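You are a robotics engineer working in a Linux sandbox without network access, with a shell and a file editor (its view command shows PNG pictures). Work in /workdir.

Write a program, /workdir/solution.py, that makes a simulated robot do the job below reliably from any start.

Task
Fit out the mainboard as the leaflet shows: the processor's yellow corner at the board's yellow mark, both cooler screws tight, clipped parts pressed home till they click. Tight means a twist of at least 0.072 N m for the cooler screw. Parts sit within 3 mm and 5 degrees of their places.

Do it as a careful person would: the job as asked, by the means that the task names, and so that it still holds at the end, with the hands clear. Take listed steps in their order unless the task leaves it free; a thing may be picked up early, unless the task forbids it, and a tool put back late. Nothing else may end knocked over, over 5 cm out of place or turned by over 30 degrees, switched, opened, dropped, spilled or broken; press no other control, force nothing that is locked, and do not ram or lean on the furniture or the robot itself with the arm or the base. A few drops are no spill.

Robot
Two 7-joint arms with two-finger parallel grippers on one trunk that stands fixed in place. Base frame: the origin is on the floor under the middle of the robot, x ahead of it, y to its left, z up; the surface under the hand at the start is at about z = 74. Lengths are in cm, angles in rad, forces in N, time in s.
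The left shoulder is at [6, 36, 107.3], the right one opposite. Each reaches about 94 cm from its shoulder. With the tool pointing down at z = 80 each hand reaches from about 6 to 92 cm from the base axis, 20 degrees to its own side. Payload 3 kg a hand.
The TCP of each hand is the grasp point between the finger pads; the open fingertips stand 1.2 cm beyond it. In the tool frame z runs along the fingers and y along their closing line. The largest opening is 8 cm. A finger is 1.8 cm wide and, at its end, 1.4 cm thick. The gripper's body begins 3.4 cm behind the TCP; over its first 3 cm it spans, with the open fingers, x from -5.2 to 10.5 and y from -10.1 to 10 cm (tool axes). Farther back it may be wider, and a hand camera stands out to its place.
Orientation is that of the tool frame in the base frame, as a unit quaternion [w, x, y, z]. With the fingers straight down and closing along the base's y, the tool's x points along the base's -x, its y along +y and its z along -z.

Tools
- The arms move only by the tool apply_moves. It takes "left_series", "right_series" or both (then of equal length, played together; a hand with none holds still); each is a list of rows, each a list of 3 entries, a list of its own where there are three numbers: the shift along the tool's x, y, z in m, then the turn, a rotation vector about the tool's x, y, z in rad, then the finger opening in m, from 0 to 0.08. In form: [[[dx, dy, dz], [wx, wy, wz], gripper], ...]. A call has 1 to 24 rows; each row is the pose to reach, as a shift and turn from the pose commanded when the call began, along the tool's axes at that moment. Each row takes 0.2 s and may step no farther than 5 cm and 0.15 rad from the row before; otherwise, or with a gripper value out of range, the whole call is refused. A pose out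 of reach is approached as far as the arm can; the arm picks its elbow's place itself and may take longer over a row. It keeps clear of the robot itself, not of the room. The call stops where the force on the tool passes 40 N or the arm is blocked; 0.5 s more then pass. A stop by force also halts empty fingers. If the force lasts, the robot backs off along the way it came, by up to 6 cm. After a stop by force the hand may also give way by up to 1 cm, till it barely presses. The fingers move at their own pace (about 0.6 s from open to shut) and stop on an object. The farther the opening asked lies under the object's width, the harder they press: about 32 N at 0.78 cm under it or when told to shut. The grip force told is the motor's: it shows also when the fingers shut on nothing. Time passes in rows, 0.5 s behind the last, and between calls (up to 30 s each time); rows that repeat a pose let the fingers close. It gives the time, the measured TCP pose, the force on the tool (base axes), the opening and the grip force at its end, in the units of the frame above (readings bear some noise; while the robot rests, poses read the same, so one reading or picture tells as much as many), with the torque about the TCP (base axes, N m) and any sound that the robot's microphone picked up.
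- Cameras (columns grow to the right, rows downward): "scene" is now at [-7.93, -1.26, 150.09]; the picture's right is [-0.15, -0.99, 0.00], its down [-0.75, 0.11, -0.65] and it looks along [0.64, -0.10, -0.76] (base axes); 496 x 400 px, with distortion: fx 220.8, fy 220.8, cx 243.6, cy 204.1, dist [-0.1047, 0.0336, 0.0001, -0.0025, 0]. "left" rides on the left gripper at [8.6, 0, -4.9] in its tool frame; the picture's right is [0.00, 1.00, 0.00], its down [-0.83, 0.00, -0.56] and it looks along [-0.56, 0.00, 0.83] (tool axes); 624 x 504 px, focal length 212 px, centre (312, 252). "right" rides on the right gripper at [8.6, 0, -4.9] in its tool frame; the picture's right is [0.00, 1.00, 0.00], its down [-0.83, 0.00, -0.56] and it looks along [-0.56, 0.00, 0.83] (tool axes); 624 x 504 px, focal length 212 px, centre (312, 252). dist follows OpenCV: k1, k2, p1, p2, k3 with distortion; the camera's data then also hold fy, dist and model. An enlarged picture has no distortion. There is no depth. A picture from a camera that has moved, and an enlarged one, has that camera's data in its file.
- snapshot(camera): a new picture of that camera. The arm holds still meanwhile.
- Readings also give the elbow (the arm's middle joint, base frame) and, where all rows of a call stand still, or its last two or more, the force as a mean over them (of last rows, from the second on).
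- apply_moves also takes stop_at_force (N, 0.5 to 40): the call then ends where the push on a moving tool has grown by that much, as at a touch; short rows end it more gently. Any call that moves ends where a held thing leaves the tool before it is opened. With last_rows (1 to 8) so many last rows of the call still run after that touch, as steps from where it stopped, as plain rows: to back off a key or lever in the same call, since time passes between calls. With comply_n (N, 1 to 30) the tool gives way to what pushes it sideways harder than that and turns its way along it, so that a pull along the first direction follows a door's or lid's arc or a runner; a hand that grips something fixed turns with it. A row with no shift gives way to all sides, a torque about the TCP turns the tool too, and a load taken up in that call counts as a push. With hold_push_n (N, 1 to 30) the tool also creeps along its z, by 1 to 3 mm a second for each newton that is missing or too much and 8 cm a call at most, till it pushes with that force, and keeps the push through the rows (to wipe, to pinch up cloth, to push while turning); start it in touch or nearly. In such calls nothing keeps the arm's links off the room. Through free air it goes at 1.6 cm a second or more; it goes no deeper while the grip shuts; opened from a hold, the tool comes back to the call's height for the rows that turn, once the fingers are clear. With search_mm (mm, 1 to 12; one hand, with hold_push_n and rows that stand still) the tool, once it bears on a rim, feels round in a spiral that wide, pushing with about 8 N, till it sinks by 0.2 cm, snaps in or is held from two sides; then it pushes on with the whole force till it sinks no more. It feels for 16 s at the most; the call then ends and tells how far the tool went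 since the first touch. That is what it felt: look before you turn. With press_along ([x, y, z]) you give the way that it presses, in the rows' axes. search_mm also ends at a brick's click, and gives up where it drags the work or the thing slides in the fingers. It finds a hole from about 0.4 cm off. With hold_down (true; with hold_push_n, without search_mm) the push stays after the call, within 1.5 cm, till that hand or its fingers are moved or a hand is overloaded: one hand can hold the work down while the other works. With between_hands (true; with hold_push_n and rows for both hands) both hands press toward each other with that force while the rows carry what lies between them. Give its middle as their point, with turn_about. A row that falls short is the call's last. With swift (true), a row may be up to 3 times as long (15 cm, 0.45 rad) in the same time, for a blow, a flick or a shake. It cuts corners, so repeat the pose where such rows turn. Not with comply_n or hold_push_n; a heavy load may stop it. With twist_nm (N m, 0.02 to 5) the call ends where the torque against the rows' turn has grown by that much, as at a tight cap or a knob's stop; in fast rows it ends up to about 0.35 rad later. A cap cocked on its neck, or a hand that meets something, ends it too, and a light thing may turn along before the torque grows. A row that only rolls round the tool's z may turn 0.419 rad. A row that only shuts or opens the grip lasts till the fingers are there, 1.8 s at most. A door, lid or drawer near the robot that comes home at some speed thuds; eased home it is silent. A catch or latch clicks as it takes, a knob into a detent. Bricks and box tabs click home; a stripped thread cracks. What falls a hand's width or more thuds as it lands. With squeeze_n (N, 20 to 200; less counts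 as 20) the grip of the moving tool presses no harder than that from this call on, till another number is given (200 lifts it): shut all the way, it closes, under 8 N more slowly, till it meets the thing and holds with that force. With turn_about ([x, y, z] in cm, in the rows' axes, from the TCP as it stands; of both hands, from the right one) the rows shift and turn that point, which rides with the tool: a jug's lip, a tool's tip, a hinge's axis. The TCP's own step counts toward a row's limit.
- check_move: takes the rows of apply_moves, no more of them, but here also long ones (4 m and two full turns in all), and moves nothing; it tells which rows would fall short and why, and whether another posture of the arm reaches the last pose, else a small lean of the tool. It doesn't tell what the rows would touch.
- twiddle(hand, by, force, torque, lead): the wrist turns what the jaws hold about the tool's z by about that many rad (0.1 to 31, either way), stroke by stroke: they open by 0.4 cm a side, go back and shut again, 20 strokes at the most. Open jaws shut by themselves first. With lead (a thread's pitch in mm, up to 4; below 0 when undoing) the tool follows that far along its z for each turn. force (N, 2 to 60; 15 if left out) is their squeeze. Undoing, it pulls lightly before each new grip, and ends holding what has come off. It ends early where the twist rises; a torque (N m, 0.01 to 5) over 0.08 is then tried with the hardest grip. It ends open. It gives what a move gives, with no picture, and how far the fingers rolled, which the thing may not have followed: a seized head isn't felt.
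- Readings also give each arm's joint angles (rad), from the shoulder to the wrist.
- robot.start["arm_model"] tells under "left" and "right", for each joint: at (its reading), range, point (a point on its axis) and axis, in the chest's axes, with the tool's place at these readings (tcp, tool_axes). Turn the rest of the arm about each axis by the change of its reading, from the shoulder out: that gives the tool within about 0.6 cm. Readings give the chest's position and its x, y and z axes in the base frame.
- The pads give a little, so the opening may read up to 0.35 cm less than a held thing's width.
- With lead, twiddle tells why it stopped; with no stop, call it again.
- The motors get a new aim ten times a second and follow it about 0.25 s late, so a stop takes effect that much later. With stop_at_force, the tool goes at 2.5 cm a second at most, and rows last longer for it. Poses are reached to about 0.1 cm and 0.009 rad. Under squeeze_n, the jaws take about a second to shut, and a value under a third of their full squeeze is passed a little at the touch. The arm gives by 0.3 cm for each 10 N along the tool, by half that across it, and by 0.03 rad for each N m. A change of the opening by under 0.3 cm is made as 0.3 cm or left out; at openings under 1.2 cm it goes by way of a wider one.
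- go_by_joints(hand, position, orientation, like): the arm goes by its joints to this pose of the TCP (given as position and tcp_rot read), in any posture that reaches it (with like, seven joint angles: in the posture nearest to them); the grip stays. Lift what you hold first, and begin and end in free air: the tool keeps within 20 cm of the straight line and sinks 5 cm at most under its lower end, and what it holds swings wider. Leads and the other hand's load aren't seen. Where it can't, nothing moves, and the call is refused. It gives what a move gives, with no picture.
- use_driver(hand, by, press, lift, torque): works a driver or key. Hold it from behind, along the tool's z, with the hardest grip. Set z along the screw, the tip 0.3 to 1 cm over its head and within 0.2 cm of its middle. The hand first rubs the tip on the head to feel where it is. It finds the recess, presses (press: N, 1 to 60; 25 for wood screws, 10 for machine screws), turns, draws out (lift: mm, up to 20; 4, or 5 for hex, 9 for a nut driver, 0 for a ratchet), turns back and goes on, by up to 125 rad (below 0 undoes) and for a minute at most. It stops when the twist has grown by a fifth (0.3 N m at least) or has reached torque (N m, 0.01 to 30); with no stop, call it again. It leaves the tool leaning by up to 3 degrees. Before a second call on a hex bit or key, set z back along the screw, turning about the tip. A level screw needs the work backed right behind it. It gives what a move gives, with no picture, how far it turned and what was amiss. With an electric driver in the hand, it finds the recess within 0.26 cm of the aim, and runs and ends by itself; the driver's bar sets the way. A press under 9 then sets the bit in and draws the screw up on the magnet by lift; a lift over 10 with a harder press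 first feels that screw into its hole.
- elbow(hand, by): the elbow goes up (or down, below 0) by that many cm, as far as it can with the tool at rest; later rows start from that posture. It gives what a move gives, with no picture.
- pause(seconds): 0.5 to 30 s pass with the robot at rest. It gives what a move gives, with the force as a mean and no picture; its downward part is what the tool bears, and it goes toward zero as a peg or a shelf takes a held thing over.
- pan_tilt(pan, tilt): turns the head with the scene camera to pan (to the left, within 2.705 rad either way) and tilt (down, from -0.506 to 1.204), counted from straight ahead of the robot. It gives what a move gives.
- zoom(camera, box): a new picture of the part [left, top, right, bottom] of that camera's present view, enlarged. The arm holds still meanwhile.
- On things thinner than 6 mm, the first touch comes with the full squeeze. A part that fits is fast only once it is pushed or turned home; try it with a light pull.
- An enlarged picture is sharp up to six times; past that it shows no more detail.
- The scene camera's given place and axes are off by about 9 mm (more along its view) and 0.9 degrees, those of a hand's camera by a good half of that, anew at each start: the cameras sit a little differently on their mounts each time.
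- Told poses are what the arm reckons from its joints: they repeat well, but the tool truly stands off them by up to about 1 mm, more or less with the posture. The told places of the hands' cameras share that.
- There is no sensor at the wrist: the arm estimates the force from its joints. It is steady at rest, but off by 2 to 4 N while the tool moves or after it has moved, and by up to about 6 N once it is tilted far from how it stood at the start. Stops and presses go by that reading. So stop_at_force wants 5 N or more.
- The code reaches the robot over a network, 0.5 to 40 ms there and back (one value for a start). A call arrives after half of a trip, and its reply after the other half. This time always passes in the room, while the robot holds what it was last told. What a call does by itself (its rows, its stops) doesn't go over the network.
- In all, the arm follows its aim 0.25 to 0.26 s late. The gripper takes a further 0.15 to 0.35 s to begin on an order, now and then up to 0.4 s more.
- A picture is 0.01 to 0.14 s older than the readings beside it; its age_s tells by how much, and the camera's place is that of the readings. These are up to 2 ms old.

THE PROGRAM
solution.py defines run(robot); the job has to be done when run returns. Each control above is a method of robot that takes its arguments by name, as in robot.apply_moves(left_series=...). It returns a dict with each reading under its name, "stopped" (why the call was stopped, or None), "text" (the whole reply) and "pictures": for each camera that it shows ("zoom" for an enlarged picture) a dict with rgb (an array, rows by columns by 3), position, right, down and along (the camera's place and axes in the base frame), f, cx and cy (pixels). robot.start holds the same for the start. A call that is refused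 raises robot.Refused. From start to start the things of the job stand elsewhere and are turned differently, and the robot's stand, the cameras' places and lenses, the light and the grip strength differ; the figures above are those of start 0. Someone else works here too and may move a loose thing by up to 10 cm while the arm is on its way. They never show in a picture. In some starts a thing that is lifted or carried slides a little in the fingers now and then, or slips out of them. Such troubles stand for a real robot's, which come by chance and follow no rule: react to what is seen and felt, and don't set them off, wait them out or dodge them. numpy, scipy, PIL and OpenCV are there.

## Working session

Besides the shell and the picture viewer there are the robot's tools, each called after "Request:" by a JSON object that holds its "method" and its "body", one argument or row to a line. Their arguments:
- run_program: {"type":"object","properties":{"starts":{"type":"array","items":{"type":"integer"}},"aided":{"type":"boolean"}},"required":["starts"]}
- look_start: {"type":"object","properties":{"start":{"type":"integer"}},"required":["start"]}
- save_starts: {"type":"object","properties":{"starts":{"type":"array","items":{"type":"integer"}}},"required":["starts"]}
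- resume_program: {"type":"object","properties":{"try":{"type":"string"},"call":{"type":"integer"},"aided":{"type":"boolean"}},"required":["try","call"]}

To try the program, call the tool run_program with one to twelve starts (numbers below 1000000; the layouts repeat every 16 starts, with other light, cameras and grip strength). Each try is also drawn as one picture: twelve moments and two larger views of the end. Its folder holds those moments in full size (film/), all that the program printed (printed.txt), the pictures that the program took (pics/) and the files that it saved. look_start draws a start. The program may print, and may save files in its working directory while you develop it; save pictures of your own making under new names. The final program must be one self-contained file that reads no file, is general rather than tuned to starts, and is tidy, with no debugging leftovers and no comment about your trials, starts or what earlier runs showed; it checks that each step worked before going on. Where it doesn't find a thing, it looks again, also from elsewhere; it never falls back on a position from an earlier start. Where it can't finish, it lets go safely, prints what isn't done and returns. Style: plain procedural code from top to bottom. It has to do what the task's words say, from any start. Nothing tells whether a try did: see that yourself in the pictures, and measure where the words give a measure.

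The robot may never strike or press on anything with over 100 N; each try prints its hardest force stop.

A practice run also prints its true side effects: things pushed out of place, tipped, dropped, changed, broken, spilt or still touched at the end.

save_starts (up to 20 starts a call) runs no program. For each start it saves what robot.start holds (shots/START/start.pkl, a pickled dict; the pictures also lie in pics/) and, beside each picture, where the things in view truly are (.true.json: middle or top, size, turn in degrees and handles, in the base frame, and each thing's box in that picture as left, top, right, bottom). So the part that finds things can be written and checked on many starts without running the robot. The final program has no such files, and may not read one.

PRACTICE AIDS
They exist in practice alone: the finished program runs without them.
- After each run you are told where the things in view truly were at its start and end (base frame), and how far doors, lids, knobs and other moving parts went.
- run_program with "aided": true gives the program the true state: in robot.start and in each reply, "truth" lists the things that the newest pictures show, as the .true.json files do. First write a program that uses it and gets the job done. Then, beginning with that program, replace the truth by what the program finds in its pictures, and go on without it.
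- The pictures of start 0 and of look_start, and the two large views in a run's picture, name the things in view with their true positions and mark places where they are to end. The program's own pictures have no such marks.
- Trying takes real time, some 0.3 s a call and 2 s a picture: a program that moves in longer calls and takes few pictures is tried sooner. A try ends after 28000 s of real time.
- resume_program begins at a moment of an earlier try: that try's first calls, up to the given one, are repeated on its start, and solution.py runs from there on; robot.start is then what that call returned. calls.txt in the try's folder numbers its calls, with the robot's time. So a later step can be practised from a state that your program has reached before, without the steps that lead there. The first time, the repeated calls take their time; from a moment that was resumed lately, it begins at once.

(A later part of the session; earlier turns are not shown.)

```bash
cd /workdir; cat src/d_see.py src/e_look.py
```

```text
# ---------------------------------------------------------------- pictures

def as_view(hand, picture):
    return SimpleNamespace(hand=hand, tool=tool(hand), width=width(hand), rgb=picture["rgb"], f=picture["f"],
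                           centre=np.array([picture["cx"], picture["cy"]]), maps=[],
                           open=np.ones(picture["rgb"].shape[:2], np.uint8))


def camera(view):
    """The camera's pose; its z looks ahead."""
    return view.tool @ S.mount[view.hand]


def pixels(view, local):
    """The pixels of points that are given in the camera's frame."""
    return view.centre + view.f * local[..., :2] / np.maximum(local[..., 2:], 0.5)


def project(view, points):
    return pixels(view, apply(inverse(camera(view)), points))


def in_picture(view, spots, margin=0):
    return ((spots >= margin) & (spots < np.array(view.rgb.shape[1::-1]) - margin)).all(-1)


def on_level(view, spots, z):
    """Where the pixels' rays meet the height z."""
    eye = camera(view)
    rays = np.append((spots - view.centre) / view.f, np.ones(spots.shape[:-1] + (1,)), -1) @ eye[:3, :3].T
    return eye[:3, 3] + rays * ((z - eye[2, 3]) / np.minimum(rays[..., 2], -0.05))[..., None]


def sharpness(view, point):
    """Pixels to a cm at this point."""
    return view.f / max(apply(inverse(camera(view)), point)[2], 3)


def step_up(value, edge, softness):
    return np.clip((value - edge) / softness + 0.5, 0, 1)


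def colour_maps(view):
    """A pyramid of maps: how much each pixel looks like each of the COLOURS, and its edge's direction."""
    if not view.maps:
        image = cv2.GaussianBlur(view.rgb.astype(np.float32), (0, 0), 0.8) * S.balance[view.hand]
        red, green, blue = cv2.split(image)
        a, b, value = red - (green + blue) / 2, (green - blue) * 0.866, image.max(2)
        saturation, hue = np.hypot(a, b) / (value + 10), np.degrees(np.arctan2(b, a))
        plain = 1 - step_up(saturation, 0.2, 0.12)
        value = value / np.percentile(value[plain >= np.percentile(plain, 70)], 65)
        across, down = cv2.Sobel(image, -1, 1, 0) / 8, cv2.Sobel(image, -1, 0, 1) / 8
        slope = np.sqrt((across ** 2 + down ** 2).mean(2)) + 1e-3
        weight = slope / (slope ** 2 + 9) / np.sqrt(slope ** 2 + 9)
        maps = [(1 - step_up(np.abs((hue - h + 180) % 360 - 180), 9 if abs(h) < 50 else 20, 8))
                * step_up(saturation, 0.22, 0.14) for h in HUES.values()]
        for name in ("orange", "gold"):
            maps[COLOURS.index(name)] *= step_up(saturation, 0.45, 0.15)
        for name in ("brown", "wood"):
            maps[COLOURS.index(name)] *= 1 - step_up(saturation, 0.55, 0.15)
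        maps += [plain * (1 - step_up(value, 0.68, 0.3)), plain * step_up(value, 1.17, 0.25),
                 plain * step_up(value, 1.12, 0.25), 0.5 * plain,
                 plain * step_up(cv2.GaussianBlur(slope, (0, 0), 2), 2.5, 3),
                 weight * (across ** 2 - down ** 2).mean(2), weight * 2 * (across * down).mean(2)]
        level = np.dstack(maps).astype(np.float32)
        for k in range(6):
            scaled = level.copy()
            scaled[..., -2:] /= np.linalg.norm(level[..., -2:], axis=2, keepdims=True) + 0.7 / 1.6 ** k
            view.maps.append(scaled.astype(np.float16))
            level = cv2.pyrDown(level)
    return view.maps


def cells(image, spots):
    spots = spots.astype(int)
    return spots[..., 1].clip(0, image.shape[0] - 1), spots[..., 0].clip(0, image.shape[1] - 1)


def look_up(view, level, spots, channel):
    maps = colour_maps(view)[level]
    return maps[(*cells(maps, spots / 2 ** level + 0.5 * (level > 0)), channel)] * view.open[cells(view.open, spots)]


def likeness(name, views, poses, blur):
    """How well the thing's colours and edges agree with the pictures in each of the poses, from 0 to 2."""
    model = model_of(name)
    sums = np.zeros((len(poses), 4))
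    for view in views:
        local = inverse(camera(view)) @ poses
        middles = local[:, :3, :3] @ model.middle + local[:, :3, 3]
        reach = model.radius * view.f / np.maximum(middles[:, 2:], 3)
        shown = in_picture(view, pixels(view, middles), -0.5 * reach) & (middles[:, 2] > 3)
        if not shown.any():
            continue
        level = int(np.clip(np.round(np.log2(blur * view.f / np.median(middles[shown, 2]))), 0, 5))
        sights = (np.einsum("ni,nij->nj", -middles, local[:, :3, :3]) @ SIGHTS.T).argmax(1)
        for sight in np.unique(sights[shown]):
            these = np.flatnonzero(shown & (sights == sight))
            axes, origin = local[these, :3, :3].transpose(0, 2, 1), local[these, None, :3, 3]
            edges, faces = (points[:70 if len(poses) > 3000 else None] for points in model.sketch[sight])
            spots = pixels(view, model.face[faces] @ axes + origin)
            seen = in_picture(view, spots)
            sums[these, 0] += (look_up(view, level, spots, model.colour[faces]) * seen).sum(1) / max(len(faces), 1)
            sums[these, 1] += seen.sum(1) / max(len(faces), 1)
            points = model.edge[edges] @ axes + origin
            spots = pixels(view, points)
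            u, v = np.moveaxis(pixels(view, points + 0.01 * model.tangent[edges] @ axes) - spots, -1, 0)
            seen = in_picture(view, spots)
            agree = (v * v - u * u) * look_up(view, level, spots, -2) - 2 * u * v * look_up(view, level, spots, -1)
            sums[these, 2] += (agree / (u * u + v * v + 1e-9) * seen).mean(1)
            sums[these, 3] += seen.mean(1)
    return sums[:, 0] / np.maximum(sums[:, 1], 0.8) + sums[:, 2] / np.maximum(sums[:, 3], 0.8)


LEVEL = np.array([1, 1, 0, 0, 0, 1])  # the freedom of a thing that rests on the table
FREE = np.ones(6)


def jiggled(name, poses, count, blur, freedom, axes=np.eye(4)):
    """For each pose, itself and others near it, moved along and about the given axes."""
    model = model_of(name)
    steps = S.random.normal(size=(len(poses), count, 6)) * freedom * np.repeat([blur, 1.3 * blur / model.radius], 3)
    steps[:, 0] = 0
    turns = Rotation.from_rotvec(steps[..., 3:].reshape(-1, 3) @ axes[:3, :3].T).as_matrix()
    result = np.repeat(poses[:, None], count, 1)
    middles = result[..., :3, :3] @ model.middle + result[..., :3, 3] + steps[..., :3] @ axes[:3, :3].T
    result[..., :3, :3] = turns.reshape(len(poses), count, 3, 3) @ result[..., :3, :3]
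    result[..., :3, 3] = middles - result[..., :3, :3] @ model.middle
    return result


def best_distinct(name, poses, scores, count, gap):
    """The indices of the best poses that differ from each other."""
    model = model_of(name)
    marks = (model.middle + np.diag(model.half)) @ poses[:, :3, :3].transpose(0, 2, 1) + poses[:, None, :3, 3]
    left, chosen = np.argsort(-scores)[:2000], []
    while len(left) and len(chosen) < count:
        chosen.append(left[0])
        left = left[np.linalg.norm(marks[left] - marks[left[0]], axis=2).max(1) > gap]
    return chosen


def climb(name, views, poses, blurs, freedom=LEVEL, axes=np.eye(4), count=24):
    """Improves the best of the guessed poses at ever finer blur; gives poses and scores, best first."""
    scores = likeness(name, views, poses, blurs[0])
    for blur in blurs:
        poses = poses[best_distinct(name, poses, scores, count, 2.5 * blur)]
        for scale in (1, 0.7, 0.5, 0.35):
            near = jiggled(name, poses, 6 + 6 * int(np.count_nonzero(freedom)), blur * scale, freedom, axes)
            scores = likeness(name, views, near.reshape(-1, 4, 4), blur).reshape(near.shape[:2])
            poses, scores = near[np.arange(len(near)), scores.argmax(1)], scores.max(1)
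        count = max(4, count // 2)
    order = best_distinct(name, poses, scores, count, 2.5 * blurs[-1])
    return poses[order], scores[order]


def guesses(name, views, postures, count, wanted):
    """Random poses that put a coloured point of the thing on a pixel of that colour.

    The postures are poses at the origin. wanted tells for points on the table whether to look there.
    """
    model = model_of(name)
    poses = []
    for colour in np.unique(model.colour):
        spots = []
        for view in views:
            weights = colour_maps(view)[1][..., colour] * view.open[::2, ::2]
            rows_, columns = np.nonzero(weights > 0.4)
            spots.append(np.column_stack([columns, rows_]) * 2.0 + 0.5)
        spots = [s[wanted(on_level(view, s, TABLE + 1))] for view, s in zip(views, spots)]
        share = count / len(np.unique(model.colour)) / max(1, sum(map(len, spots)))
        for view, found in zip(views, spots):
            number = int(share * len(found))
            if number:
                yaws = np.tile(np.eye(4), (number, 1, 1))
                yaws[:, :3, :3] = Rotation.from_euler("z", S.random.uniform(0, 2 * np.pi, (number, 1))).as_matrix()
                turned = yaws @ np.array(postures)[S.random.integers(len(postures), size=number)]
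                points = S.random.choice(model.face[model.colour == colour], number)
                points = np.einsum("nij,nj->ni", turned[:, :3, :3], points) + turned[:, :3, 3]
                turned[:, :2, 3] += (on_level(view, S.random.choice(found, number), points[:, 2]) - points)[:, :2]
                poses.append(turned)
    return np.concatenate(poses) if poses else np.zeros((0, 4, 4))


def find_edges(image, spots, normals, reach):
    """The offset of the nearest clear edge along each normal, in pixels, and its contrast."""
    offsets = np.arange(-reach - 1, reach + 1.01, 0.5)
    profile = 0
    for sideways in (-1.5, 0, 1.5):
        grid = (spots + sideways * normals[:, ::-1] * [1, -1])[:, None] + offsets[:, None] * normals[:, None] - 0.5
        profile = profile + cv2.remap(image, grid.astype(np.float32), None, cv2.INTER_LINEAR,
                                      borderMode=cv2.BORDER_REPLICATE) / 3
    slope = np.linalg.norm(profile[:, 2:] - profile[:, :-2], axis=-1)
    before, middle, after = slope[:, :-2], slope[:, 1:-1], slope[:, 2:]
    peaks = middle * (middle >= before) * (middle > after)
    best = np.arange(len(spots)), (np.sqrt(peaks) * np.exp(-1.4 * (offsets[2:-2] / reach) ** 2)).argmax(1)
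    bend = np.minimum(before - 2 * middle + after, -1e-6)
    return offsets[2:-2][best[1]] + np.clip(0.25 * (before - after) / bend, -0.5, 0.5)[best], peaks[best]


def placed(boxes, pose):
    return pose @ boxes[0], boxes[1]


def joined(*groups):
    return np.concatenate([g[0] for g in groups]), np.concatenate([g[1] for g in groups])


def fingers_in(view):
    poses, halves = hand_boxes(view.width)
    return view.tool @ poses[:7], halves[:7]


def refine(name, views, pose, prior, spread, pivot, others=None, reach=0.15):
    """Fits the thing's edges to the pictures. Gives the pose and the share of its edges that were found.

    The pose may leave the prior by about the spread, along and about the pivot's axes.
    """
    model = model_of(name)
    images = [cv2.GaussianBlur(view.rgb.astype(np.float32), (0, 0), 0.8) for view in views]
    seen = []
    for view in views:
        eye = camera(view)[:3, 3]
        chosen = np.flatnonzero(visible_edges(model, apply(inverse(pose), eye), model.cores))
        points = apply(pose, model.edge[chosen])
        clear = in_picture(view, project(view, points), 6) & (points[:, 2] > TABLE - 0.1)
        hiding = fingers_in(view)
        seen.append(chosen[clear & ~covered(points, eye, joined(hiding, others) if others else hiding)])
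    if sum(map(len, seen)) < 20:
        return pose, 0.0
    for stage in reach * np.array([1, 0.7, 0.5, 0.35, 0.25, 0.25]):
        slopes, misses, weights, limits = [], [], [], []
        for view, image, chosen in zip(views, images, seen):
            if len(chosen) == 0:
                continue
            points = apply(pose, model.edge[chosen])
            spots = project(view, points)
            along = unit(project(view, apply(pose, model.edge[chosen] + 0.01 * model.tangent[chosen])) - spots)
            normals = along[:, ::-1] * [1, -1]
            scale = sharpness(view, points.mean(0))
            span = np.ceil(max(2.5, stage * scale) * 2) / 2
            offsets, contrast = find_edges(image, spots, normals, span)
            slope = np.column_stack([((project(view, points + 0.001 * axis) - spots) * normals).sum(1) * 1000
                                     for axis in pivot[:3, :3].T])
            slopes.append(np.hstack([slope, np.cross(apply(inverse(pivot), points), slope)]))
            misses.append(offsets)
            weights.append(np.minimum(contrast / 10, 1) * (contrast > 2.2))
            limits.append(np.tile([span / 4, max(1.2, 0.025 * scale)], (len(chosen), 1)))
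        slopes, misses, weights, limits = map(np.concatenate, (slopes, misses, weights, limits))
        away = inverse(pivot) @ pose @ inverse(prior) @ pivot
        away = np.append(away[:3, 3], rotation_vector(away))
        firmness = np.diag(max(10, len(misses) / 25) / np.square(spread))
        step = np.zeros(6)
        for _ in range(8):
            weighted = slopes.T * weights / (1 + ((misses - slopes @ step) / limits[:, 0]) ** 2)
            step = np.linalg.solve(weighted @ slopes + firmness, weighted @ misses - firmness @ away)
        pose = pivot @ nudge(step) @ inverse(pivot) @ pose
    found = (np.abs(misses - slopes @ step) < limits[:, 1]) & (weights > 0)
    ways = np.abs(model.tangent[np.concatenate(seen)]).argmax(1)
    return pose, float(np.average(found, weights=np.bincount(ways)[ways] ** -0.5))  # a rare direction tells more


# ---------------------------------------------------------------- the board's dots

def gold_dots(view, board):
    """The pixels of small yellow spots."""
    red, green, blue = cv2.split(view.rgb.astype(np.float32))
    yellow = (red + green) / 2 - blue
    size = max(0.058 * sharpness(view, on_level(view, np.array(view.rgb.shape[1::-1]) / 2, board[2, 3])), 0.9)
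    peak = cv2.GaussianBlur(yellow, (0, 0), size) - cv2.GaussianBlur(yellow, (0, 0), 2.2 * size)
    v, u = np.nonzero((peak == cv2.dilate(peak, np.ones((int(2 * size) * 2 + 1,) * 2))) & (peak > 3))
    inner = in_picture(view, np.column_stack([u, v]), 3 * size + 2)
    u, v = u[inner], v[inner]
    du, dv = (peak[v, u + 1] - peak[v, u - 1]) / 2, (peak[v + 1, u] - peak[v - 1, u]) / 2
    uu, vv = peak[v, u + 1] + peak[v, u - 1] - 2 * peak[v, u], peak[v + 1, u] + peak[v - 1, u] - 2 * peak[v, u]
    uv = (peak[v + 1, u + 1] + peak[v - 1, u - 1] - peak[v + 1, u - 1] - peak[v - 1, u + 1]) / 4
    bend = uu * vv - uv * uv
    spots = np.column_stack([u - (vv * du - uv * dv) / (bend + 1e-9), v - (uu * dv - uv * du) / (bend + 1e-9)])
    return spots[bend > 0.15 * (uu + vv) ** 2] + 0.5


def match_dots(view, board, doubt):
    """Pairs the picture's dots with the board's, if the board is within doubt cm of this pose.

    Gives the board's pose as this picture shows it, and the paired dots and pixels; or None.
    """
    spots = gold_dots(view, board)
    found = apply(inverse(board), on_level(view, spots, board[2, 3]))[:, :2]
    spots, found = (a[(np.abs(found) < 12 + doubt).all(1)] for a in (spots, found))
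    if len(spots) < 7:
        return None
    best, middle, bins = 0, found.mean(0), np.arange(-doubt, doubt + 0.05, 0.05)
    for scale in 1 + 0.01 * np.arange(-int(3 * doubt), int(3 * doubt) + 1):
        for angle in 0.7 * np.arange(-int(3 * doubt), int(3 * doubt) + 1):
            moved = middle + scale * (found - middle) @ turn("z", angle)[:2, :2].T
            offsets = (DOTS[None, :, :2] - moved[:, None]).reshape(-1, 2)
            votes = np.histogram2d(*offsets[(np.abs(offsets) < doubt).all(1)].T, bins=[bins, bins])[0]
            votes = cv2.GaussianBlur(votes, (0, 0), 1.2, borderType=cv2.BORDER_CONSTANT)
            if votes.max() > best:
                best, aligned = votes.max(), moved + bins[list(np.unravel_index(votes.argmax(), votes.shape))] + 0.025
    if not best:
        return None
    gaps, nearest = cKDTree(DOTS[:, :2]).query(aligned)
    paired, six = gaps < 0.15, np.zeros(6)
    pivot, scale = board @ shift(*middle), sharpness(view, apply(board, [*middle, 0]))
    spread = doubt * np.array([0.5, 0.5, 0.3, 0.006, 0.006, 0.02])

    def moved_board(six):
        return pivot @ nudge(six) @ inverse(pivot) @ board

    def misses(six):
        seen = project(view, apply(moved_board(six), DOTS[nearest[paired]]))
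        return np.append((seen - spots[paired]) / (0.01 * scale), six / spread)

    for gate in (0.1, 0.06, 0.04):
        if paired.sum() < 7:
            return None
        six = least_squares(misses, six, loss="soft_l1", x_scale=spread).x
        gaps, nearest = cKDTree(project(view, apply(moved_board(six), DOTS))).query(spots)
        paired = gaps < gate * scale
    if paired.sum() < max(7, 0.25 * len(spots)):
        return None
    return moved_board(six), DOTS[nearest[paired]], spots[paired]


def calibrate(matches, board):
    """Finds how each camera sits on its hand from the dots in several views. Gives the board's pose."""
    spread = np.concatenate([[0.7] * 3, [0.015] * 3] * 2 + [[3, 3, 0.05, 0.0005, 0.0005, 0.2]]
                            + [[0.025] * 3 + [0.001] * 3] * len(matches))

    def misses(unknown):
        sixes = unknown.reshape(-1, 6)
        result = [unknown / spread]
        for (view, dots, spots), slack in zip(matches, sixes[3:]):
            eye = camera(view) @ nudge(sixes[HANDS.index(view.hand)]) @ nudge(slack)
            result.append((pixels(view, apply(inverse(eye) @ board @ nudge(sixes[2]), dots)) - spots).ravel() / 0.4)
        return np.concatenate(result)

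    sixes = least_squares(misses, 0 * spread, x_scale=spread).x.reshape(-1, 6)
    S.mount = {hand: S.mount[hand] @ nudge(six) for hand, six in zip(HANDS, sixes)}
    return board @ nudge(sixes[2])

# ---------------------------------------------------------------- looking

def photograph(hand, target, half):
    """An enlarged picture that shows half cm all round the target."""
    rest()
    plain = S.plain[hand]
    size = np.array(plain.rgb.shape[1::-1])
    local = apply(inverse(tool(hand) @ S.mount[hand]), target)
    span = size * np.clip(half * plain.f * np.linalg.norm(local) / max(local[2], 1) ** 2 / size[1], 1 / 14, 0.499)
    middle = np.clip(pixels(plain, local), span, size - span)
    reply = call("zoom", camera=hand, box=np.round(np.append(middle - span, middle + span)).astype(int).tolist())
    return as_view(hand, reply["pictures"]["zoom"])


def view_pose(hand, target, distance, yaw, lean, ahead):
    """The tool's pose whose camera sees the target from this distance, ahead degrees off the tool's z."""
    rotation = turn("z", yaw) @ turn("y", -lean) @ DOWN
    eye = target - distance * apply(rotation @ turn("y", -ahead), [0, 0, 1])
    return shift(*(eye - apply(rotation, S.mount[hand][:3, 3]))) @ rotation


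def view_poses(hand, target, distance, around, lean):
    """Poses in reach that see the target, turned by about around degrees from the usual one; the best first."""
    options = [(abs(more) / 40 + abs(leaning - lean) / 20 + abs(ahead - 18) / 18 + 4 * (farther - 1),
                view_pose(hand, target, distance * farther, outward(hand, target) + around + more, leaning, ahead))
               for more in (0, -25, 25, -50, 50, -80, 80) for leaning in {lean, 0, 15, 30}
               for ahead in (4, 18, 32) for farther in (1, 1.3, 1.7)]
    poses = np.array([pose for _, pose in sorted(options, key=lambda option: option[0])])
    angles, room = postures(hand, poses)
    return poses[(room > 0.15) & (gaps(poses, carried(hand), obstacles()) > 2) & (arm_gaps(hand, angles) > 1)]


def look_at(target, distance, half, around=0, lean=0, hands=HANDS):
    """Looks at the target with the nearest hand that is free and gets there."""
    for hand in sorted(hands, key=lambda hand: np.linalg.norm(shoulder(hand) - target)):
        for pose in [] if S.held[hand] else view_poses(hand, target, distance, around * side_of(hand), lean)[:4]:
            try:
                travel(hand, pose)
                return photograph(hand, target, half)
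            except NoWay:
                continue
    raise NoWay("no camera can be brought near")


def start_up(robot):
    S.robot, S.reading, S.models, S.things = robot, robot.start, {}, {}
    S.sounds, S.seats, S.lost, S.tight, S.bumped = "", {}, {}, [], False
    S.random = np.random.default_rng(0)
    S.arms, S.chest = robot.start["arm_model"], shift(*robot.start["chest position"])
    S.chest[:3, :3] = np.transpose(robot.start["chest axes"])
    S.opening, S.held = dict.fromkeys(HANDS, 8.0), dict.fromkeys(HANDS)
    S.aim, S.resting, S.mount = {hand: tool(hand) for hand in HANDS}, True, {}
    S.balance = {hand: np.ones(3, np.float32) for hand in HANDS}
    S.plain = {hand: as_view(hand, robot.start["pictures"][hand]) for hand in HANDS}
    for hand in HANDS:
        picture = robot.start["pictures"][hand]
        told = shift(*picture["position"])
        told[:3, :3] = Rotation.from_matrix(np.transpose([picture[k] for k in ("right", "down", "along")])).as_matrix()
        S.mount[hand] = inverse(tool(hand)) @ told
```

```bash
cd /workdir; cat src/f_find.py src/f_locate.py
```

```text
# ---------------------------------------------------------------- finding the things

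UPRIGHT_CARD = shift(z=TABLE + 0.6)
POSTURES = {  # how each thing may rest, apart from its place and its turn about the vertical
    "board": [shift(z=TABLE + 1.6)],
    "leaflet": [shift(z=TABLE + 0.4) @ turn("y", 30)],
    "processor": [shift(z=TABLE + 1.5)],
    "driver": [shift(z=TABLE + 0.65)],
    "screw": [shift(z=TABLE + 0.17) @ turn("y", 75)],
    "memory": [UPRIGHT_CARD],
    "network card": [UPRIGHT_CARD],
    "video card": [UPRIGHT_CARD] + [shift(z=TABLE + 0.4 + 1.9 * np.sin(np.radians(abs(lean)))) @ turn("x", lean)
                                    for lean in (25, 50, 70, 90, 90, 90)],
}
ON_TABLE = {"screw": POSTURES["screw"], "video card": [shift(z=TABLE + 1.97) @ turn("x", 90)], "memory": [],
            "network card": []}  # how a thing is laid on the bare table, if not upright
IN_HOLDER = {"memory 1": flat(-1, -10.4, 0.6, -90), "memory 2": flat(-1, -6, 0.6, -90),
             "network card": shift(-1.4, 0.64, 0.6), "video card": shift(-2.4, 8.66, 0.6)}
IN_STAND = shift(4.2, 0, 0.65)
CARDS, SCREWS = tuple(IN_HOLDER), ("screw 1", "screw 2")


def middle_of(name):
    return apply(S.things[name], model_of(name).middle)


def balance_white(views):
    """Takes the table for grey."""
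    for hand in HANDS:
        colours = np.concatenate([view.rgb[::6, ::6].reshape(-1, 3) for view in views if view.hand == hand]) + 1.0
        S.balance[hand] = (1 / np.median(colours / colours.mean(1, keepdims=True), 0)).astype(np.float32)


def table_edge(views):
    """The x at which the table begins."""
    xs = np.arange(15, 60, 0.25)
    points = np.stack(np.broadcast_arrays(xs[:, None], np.arange(-55, 56, 2), TABLE), -1)
    rises = []
    for view in views:
        near, far = (project(view, points + [dx, 0, 0]) for dx in (-1.5, 1.5))
        grey = np.log(view.rgb.mean(2) + 5)
        rise = grey[cells(grey, far)] - grey[cells(grey, near)]
        rises.append(np.where(in_picture(view, near) & in_picture(view, far), rise.clip(-0.3, 0.3), np.nan))
    rises = np.hstack(rises)
    return xs[(np.nansum(rises, 1) / (np.isfinite(rises).sum(1) + 10)).argmax()]


def blanked(views, names):
    """The views with the floor, the fingers and the named things wiped out."""
    signs = np.array([(x, y, z) for x in (-1, 1) for y in (-1, 1) for z in (-1, 1)])
    copies = []
    for view in views:
        spots = np.stack(np.meshgrid(*map(np.arange, view.rgb.shape[1::-1])), -1)[::4, ::4]
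        mask = (on_level(view, spots, TABLE)[..., 0] > S.table_edge - 1).astype(np.uint8)
        mask = cv2.resize(mask, view.rgb.shape[1::-1])
        for pose, half in zip(*joined(fingers_in(view), *map(boxes_of, names))):
            corners = project(view, apply(pose, signs * (half + 0.15))).clip(-5000, 5000)
            cv2.fillConvexPoly(mask, cv2.convexHull(corners.astype(np.int32)), 0)
        copies.append(SimpleNamespace(**{**vars(view), "open": mask}))
    return copies


def blurs_for(name, views, point, coarsest):
    finest = max(0.8 / max(sharpness(view, point) for view in views), 0.012 * model_of(name).radius)
    return np.geomspace(max(coarsest, finest), finest, 4)


def resting(name, pose, height=TABLE):
    """The pose with the thing's middle over the origin and its lowest point at this height."""
    model = model_of(name)
    return shift(*-apply(pose, model.middle)[:2], height - apply(pose, model.edge)[:, 2].min()) @ pose


def tumbled(name, last):
    """Postures in which a thing may have landed: as it last was or on any side, aslant, on top of things."""
    sides = [np.eye(4), turn("x", 180), turn("x", 90), turn("x", -90), turn("y", 90), turn("y", -90)]
    depths = np.repeat(model_of(name).half[::-1], 2)
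    sides = [side for side, depth in zip(sides, depths) if depth < 2.1 * depths.min()]
    sides = POSTURES["screw"] if name in SCREWS else sides + [last] * (len(sides) // 2)
    return [resting(name, spin(S.random.normal(size=3) * S.random.choice([0, 0.1, 0.25])) @ sides[k % len(sides)],
                    TABLE + S.random.choice([0, 0, 1.6, 1.6, 2.3, S.random.uniform(0, 5.5)])) for k in range(300)]


def search(name, views, near=(60, 0), within_=100.0, count=24, last=None):
    """Looks for a thing near a point; with its last pose, in any posture. Gives poses and scores, best first."""
    def wanted(points):
        return np.hypot(*(points[:, :2] - near[:2]).T) < within_

    model = model_of(name)
    if last is None:
        poses = guesses(name, views, POSTURES.get(name.rstrip(" 12"), [shift(z=TABLE)]), 6000, wanted)
    else:
        poses = guesses(name, views, tumbled(name, last), 40000, wanted)
    if name == "leaflet":
        poses = poses[poses[:, 1, 1] > 0.7]  # it faces the robot
    if not len(poses):
        return poses, np.zeros(0)
    blurs = blurs_for(name, views, poses[:, :3, 3].mean(0), 0.14 * model.radius)
    return climb(name, views, poses, blurs, LEVEL if last is None else FREE, count=count)


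def known(*left_out):
    return [name for name in S.things if name not in left_out and name not in [h[0] for h in S.held.values() if h]]


def find_holder(views):
    """Finds the card holder by the memory sticks in it, and takes the cards to stand in their places."""
    sticks = search("memory", blanked(views, known()), count=64)[0]
    poses = np.concatenate([sticks @ inverse(IN_HOLDER[name]) for name in ("memory 1", "memory 2")])
    scores = likeness("holder", views, poses, 0.3)
    for name in ("memory 1", "memory 2"):
        scores += likeness(name, views, poses @ IN_HOLDER[name], 0.3)
    S.things["holder"] = climb("holder", views, poses[[scores.argmax()]], [0.2, 0.1])[0][0]
    for name in ("memory 1", "memory 2", "network card"):
        S.things[name] = S.things["holder"] @ IN_HOLDER[name]


def specks(views):
    """The places of small things that lie on the bare table, the clearest first."""
    found = []
    for view in blanked(views, known()):
        grey = np.log(cv2.GaussianBlur(view.rgb.astype(np.float32).mean(2), (0, 0), 0.8) + 8)
        rough = np.abs(grey - cv2.GaussianBlur(grey, (0, 0), 3)).clip(0, 0.15)
        speck = (cv2.GaussianBlur(rough, (0, 0), 4) - 1.7 * cv2.GaussianBlur(rough * view.open, (0, 0), 12))
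        speck *= cv2.erode(view.open, np.ones((9, 9)), borderValue=0)
        v, u = np.nonzero((speck == cv2.dilate(speck, np.ones((15, 15)))) & (speck > 0.004))
        found += zip(speck[v, u], on_level(view, np.column_stack([u, v]), TABLE + 0.4))
    places = []
    for _, place in sorted(found, key=lambda pair: -pair[0]):
        if S.table_edge + 2.5 < place[0] < 100 and all(np.linalg.norm(place - other) > 2 for other in places):
            places.append(place)
    return places


def take_stock(views):
    """Gives each thing the place where it most likely is."""
    for name in ("stand", "holder", "leaflet", "video card", "block", "rest", "frame", "low sink", "tall sink",
                 "drive sink", "chipset sink", "fan", "cooler"):
        if name == "holder":
            find_holder(views)
            continue
        region = {"video card": lambda: (middle_of("holder"), 28),
                  "leaflet": lambda: (middle_of("board") + [35, 0, 0], 28)}.get(name, tuple)()
        poses, scores = search(name, blanked(views, known(name, "holder" if name == "video card" else "")), *region)
        print(name, np.round(scores[:3], 2), show(poses[0]))  #dbg
        if not len(poses):
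            raise Trouble(f"the {name} is not to be seen")
        S.things[name] = poses[0]
        if name == "stand":
            poses = np.array([poses[0], poses[0] @ turn("z", 180)])
            S.things[name] = poses[likeness("driver", views, poses @ IN_STAND, 0.4).argmax()]
            S.things["driver"] = S.things[name] @ IN_STAND
    S.things["processor"] = raised(S.things["rest"], 1.5)


def renew_stock(views):
    """Notes the new places of the loose things that the views show to have moved."""
    for name in known("board", "leaflet", *SCREWS, *S.seats):
        alike = [other for other in known(name) if other[:-1] == name[:-1]]
        poses, scores = search(name, blanked(views, ["board"] + alike), middle_of(name), 12 + model_of(name).radius)
        blur = 0.05 * model_of(name).radius
        if len(poses) and np.diff(likeness(name, views, np.array([S.things[name], poses[0]]), blur)) > 0.35:
            print("moved", name, show(S.things[name]), show(poses[0]))  #dbg
            S.things[name] = poses[0]


def survey():
    """Pictures of the whole table from high up."""
    views = []
    for hand, y, xs in (("right", -40, (32, 50, 66)), ("left", 36, (32, 50, 66)), ("left", 0, (66, 50, 32))):
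        for x in xs:
            travel(hand, shift(x + 8.6, y, 108) @ turn("y", -15 if x > 60 else 0) @ DOWN)
            views.append(as_view(hand, call("zoom", camera=hand, box=[156, 30, 468, 282])["pictures"]["zoom"]))
            keep("survey", views[-1])  #dbg
    return views


def find_board_and_mounts(board):
    """Looks at the board from several sides with each camera."""
    matches = []
    for hand in HANDS[::-1]:
        for around, lean in ((0, 0), (-60, 20), (-120, 0), (-30, -25)):
            view = look_at(board[:3, 3], 20, 8, around, lean, [hand])
            match = match_dots(view, board, 1.5)
            print(hand, around, lean, match and (show(match[0]), len(match[1])), joints(hand))  #dbg
            keep("board", view)  #dbg
            if match:
                matches.append((view, *match[1:]))
    if min(sum(view.hand == hand for view, _, _ in matches) for hand in HANDS) < 2:
        raise Trouble("the board's dots are not to be seen")
    return calibrate(matches, board)


def fit(name, views, pose, doubt, freedom=LEVEL):
    """Fits a thing that is within about doubt cm of the pose to close views. Gives its pose and its match."""
    model = model_of(name)
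    blurs = blurs_for(name, views, apply(pose, model.middle), doubt)
    starts = climb(name, views, jiggled(name, pose[None], 300, doubt, freedom)[0], blurs, freedom, count=8)[0][:3]
    spread = np.where(freedom, np.repeat([0.5, 0.5 / model.radius], 3), [0.02, 0.02, 0.04, 0.002, 0.002, 0.002])
    others = obstacles(name, "holder") if S.things else None
    fits = [refine(name, views, start, start, spread, shift(*apply(start, model.middle)), others, 3 * blurs[-1])
            for start in [pose, *starts]]
    return max(fits, key=lambda found: found[1] + 0.06 * (found is fits[0]))


def clear_match(name):
    """The share of its edges that shows a thing to be where it was fitted."""
    return 0.58 if name in SCREWS + CARDS + ("driver",) else 0.72


def yellow_corner(view, pose, match):
    """The processor's pose, turned so that the yellow corner is at its -x, -y; a poor match if that does not show."""
    image = cv2.GaussianBlur(view.rgb.astype(np.float32), (0, 0), 2) * S.balance[view.hand]
    poses = [pose @ turn("z", 90 * k) for k in range(4)]
    red, green, blue = image[cells(image, project(view, [apply(p, [-1.25, -1.25, 0.44]) for p in poses]))].T
    yellow = (np.minimum(red, green) - blue) / (red + 10)
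    print("yellow", yellow)  #dbg
    return poses[yellow.argmax()], match if yellow.max() > np.sort(yellow)[-2] + 0.15 else min(match, 0.4)


def put(name, pose):
    """Notes where a thing is. The board takes the parts on it along."""
    S.things[name] = pose
    if name == "board":
        S.things.update({part: pose @ seat for part, seat in S.seats.items()})


def levelled(pose):
    return flat(*pose[:3, 3], heading(pose))


def inspect(name, pose, level=True):
    """Looks from close by whether the thing is near this pose. Gives the pose that fits best and its match.

    If the thing is thought to rest level, one picture may do.
    """
    model = model_of(name)
    target, views = apply(pose, model.middle), []
    if name == "board":
        match = match_dots(look_at(target, 20, 9), pose, 1.5)
        return (levelled(match[0]), 1) if match else (pose, 0)
    for around, lean, freedom in ((0, 0, LEVEL if level else FREE), (-70, 20, FREE)):
        views.append(look_at(target, 11 + model.radius, 1.2 * model.radius + 2, around, lean))
        guess = pose
        if name in SCREWS and pose[2, 2] < 0.9 and level:
            guess = [*search(name, blanked(views, known(name)), target, 2.5)[0], pose][0]
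        found, match = fit(name, views, guess, 0.1 if name in SCREWS else 0.4, freedom)
        keep(name, views[-1], pose=found)  #dbg
        print("inspect", name, show(pose), show(found), round(match, 2), likeness(name, views, found[None], 0.05))  #dbg
        if name == "processor" and found[2, 2] > 0.3:
            found, match = yellow_corner(views[-1], found, match)
        if match < 0.25 or match > clear_match(name) and level and name != "video card":
            break
    return found, match


def candidates(name, views, near, radius):
    """The poses near a point at which the views suggest the thing to rest as usual, the likeliest first."""
    if name not in SCREWS:
        carriers = {"processor": "rest", "driver": "stand"}.get(name, "holder" if name in CARDS else None)
        poses, scores = search(name, blanked(views, known(name, carriers)), near, radius)
        return list(poses[scores > 0.55][:3])
    lying = [shift(*place[:2]) @ shift(-0.65) @ POSTURES["screw"][0] for place in specks(views)]
    standing = [S.things["block"] @ shift(x, 0, 0.8) for x in (-1.8, 1.8)]
    return [pose for pose in lying[:3] + standing + lying[3:10] if np.linalg.norm(pose[:2, 3] - near[:2]) < radius]


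def is_other(name, pose):
    """Whether this is where the other thing of the same kind is."""
    return any(np.linalg.norm(apply(pose, model_of(name).middle) - middle_of(other)) < 1.2
               for other in known(name) if other[:-1] == name[:-1])


def look_for(name, views, near, radius, last):
    """Inspects the places that the views suggest. Gives the best pose and its match."""
    poses = [(pose, True) for pose in candidates(name, views, near, radius)]
    if last is not None and name != "board":
        poses += [(pose, False) for pose in search(name, blanked(views, []), near, radius, 48, last)[0][:5]]
        poses.sort(key=lambda pair: -likeness(name, views, pair[0][None], 0.04 * model_of(name).radius)[0] - 0.1 * pair[1])
    best = None, 0
    for pose, level in [pair for pair in poses if not is_other(name, pair[0])][:8 if name in SCREWS else 4]:
        S.things[name] = pose
        try:
            found, match = inspect(name, pose, level)
        except NoWay:
            continue
        finally:
            del S.things[name]
        if match > best[1] and not is_other(name, found):
            best = found, match
        if best[1] > max(clear_match(name), 0.68):
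            break
    return best


def locate(name):
    """Measures where a thing is. If it is not where it was, looks round that place and then everywhere."""
    if name in S.things:
        pose, match = inspect(name, S.things[name], S.things[name][2, 2] > 0.999 or name in SCREWS + CARDS)
        if match > clear_match(name):
            return put(name, pose)
        S.lost[name] = S.things.pop(name)
    last, size = S.lost.get(name), model_of(name).radius
    near = middle_of("block") if last is None else np.append(apply(last, model_of(name).middle)[:2], TABLE + 1)
    for radius in ([] if last is None else [10 + size]) + [100]:
        if radius < 100:
            turned = S.random.uniform(-20, 20)
            views = [look_at(near, 16 + radius, radius, turned + around, lean)
                     for around, lean in ((0, 0), (-70, 20), (-40, -20))]
            [keep("wide", view) for view in views]  #dbg
        else:
            views = survey()
            renew_stock(views)
        pose, match = look_for(name, views, near, radius, last)
        if match > 0.85 * clear_match(name):
            S.lost.pop(name, None)
            return put(name, pose)
    raise Trouble(f"the {name} is not to be seen")


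def prepare():
    """Finds all things, and how the cameras sit on the hands."""
    S.things = {}
    views = survey()
    balance_white(views)
    S.table_edge = table_edge(views)
    boards = search("board", blanked(views, []))[0]
    if not len(boards):
        raise Trouble("the board is not to be seen")
    S.things["board"] = boards[0]
    take_stock(views)
    S.things = {"board": find_board_and_mounts(S.things["board"])}
    take_stock(views)
    S.survey = views  #dbg
    checkpoint("stock")  #dbg
    for pose in candidates(SCREWS[0], views, middle_of("block"), 35):
        missing = [name for name in SCREWS if name not in S.things]
        if missing and not is_other(missing[0], pose):
            try:
                pose, match = inspect(missing[0], pose)
            except NoWay:
                continue
            if match > clear_match(missing[0]) and not is_other(missing[0], pose):
                put(missing[0], pose)
```

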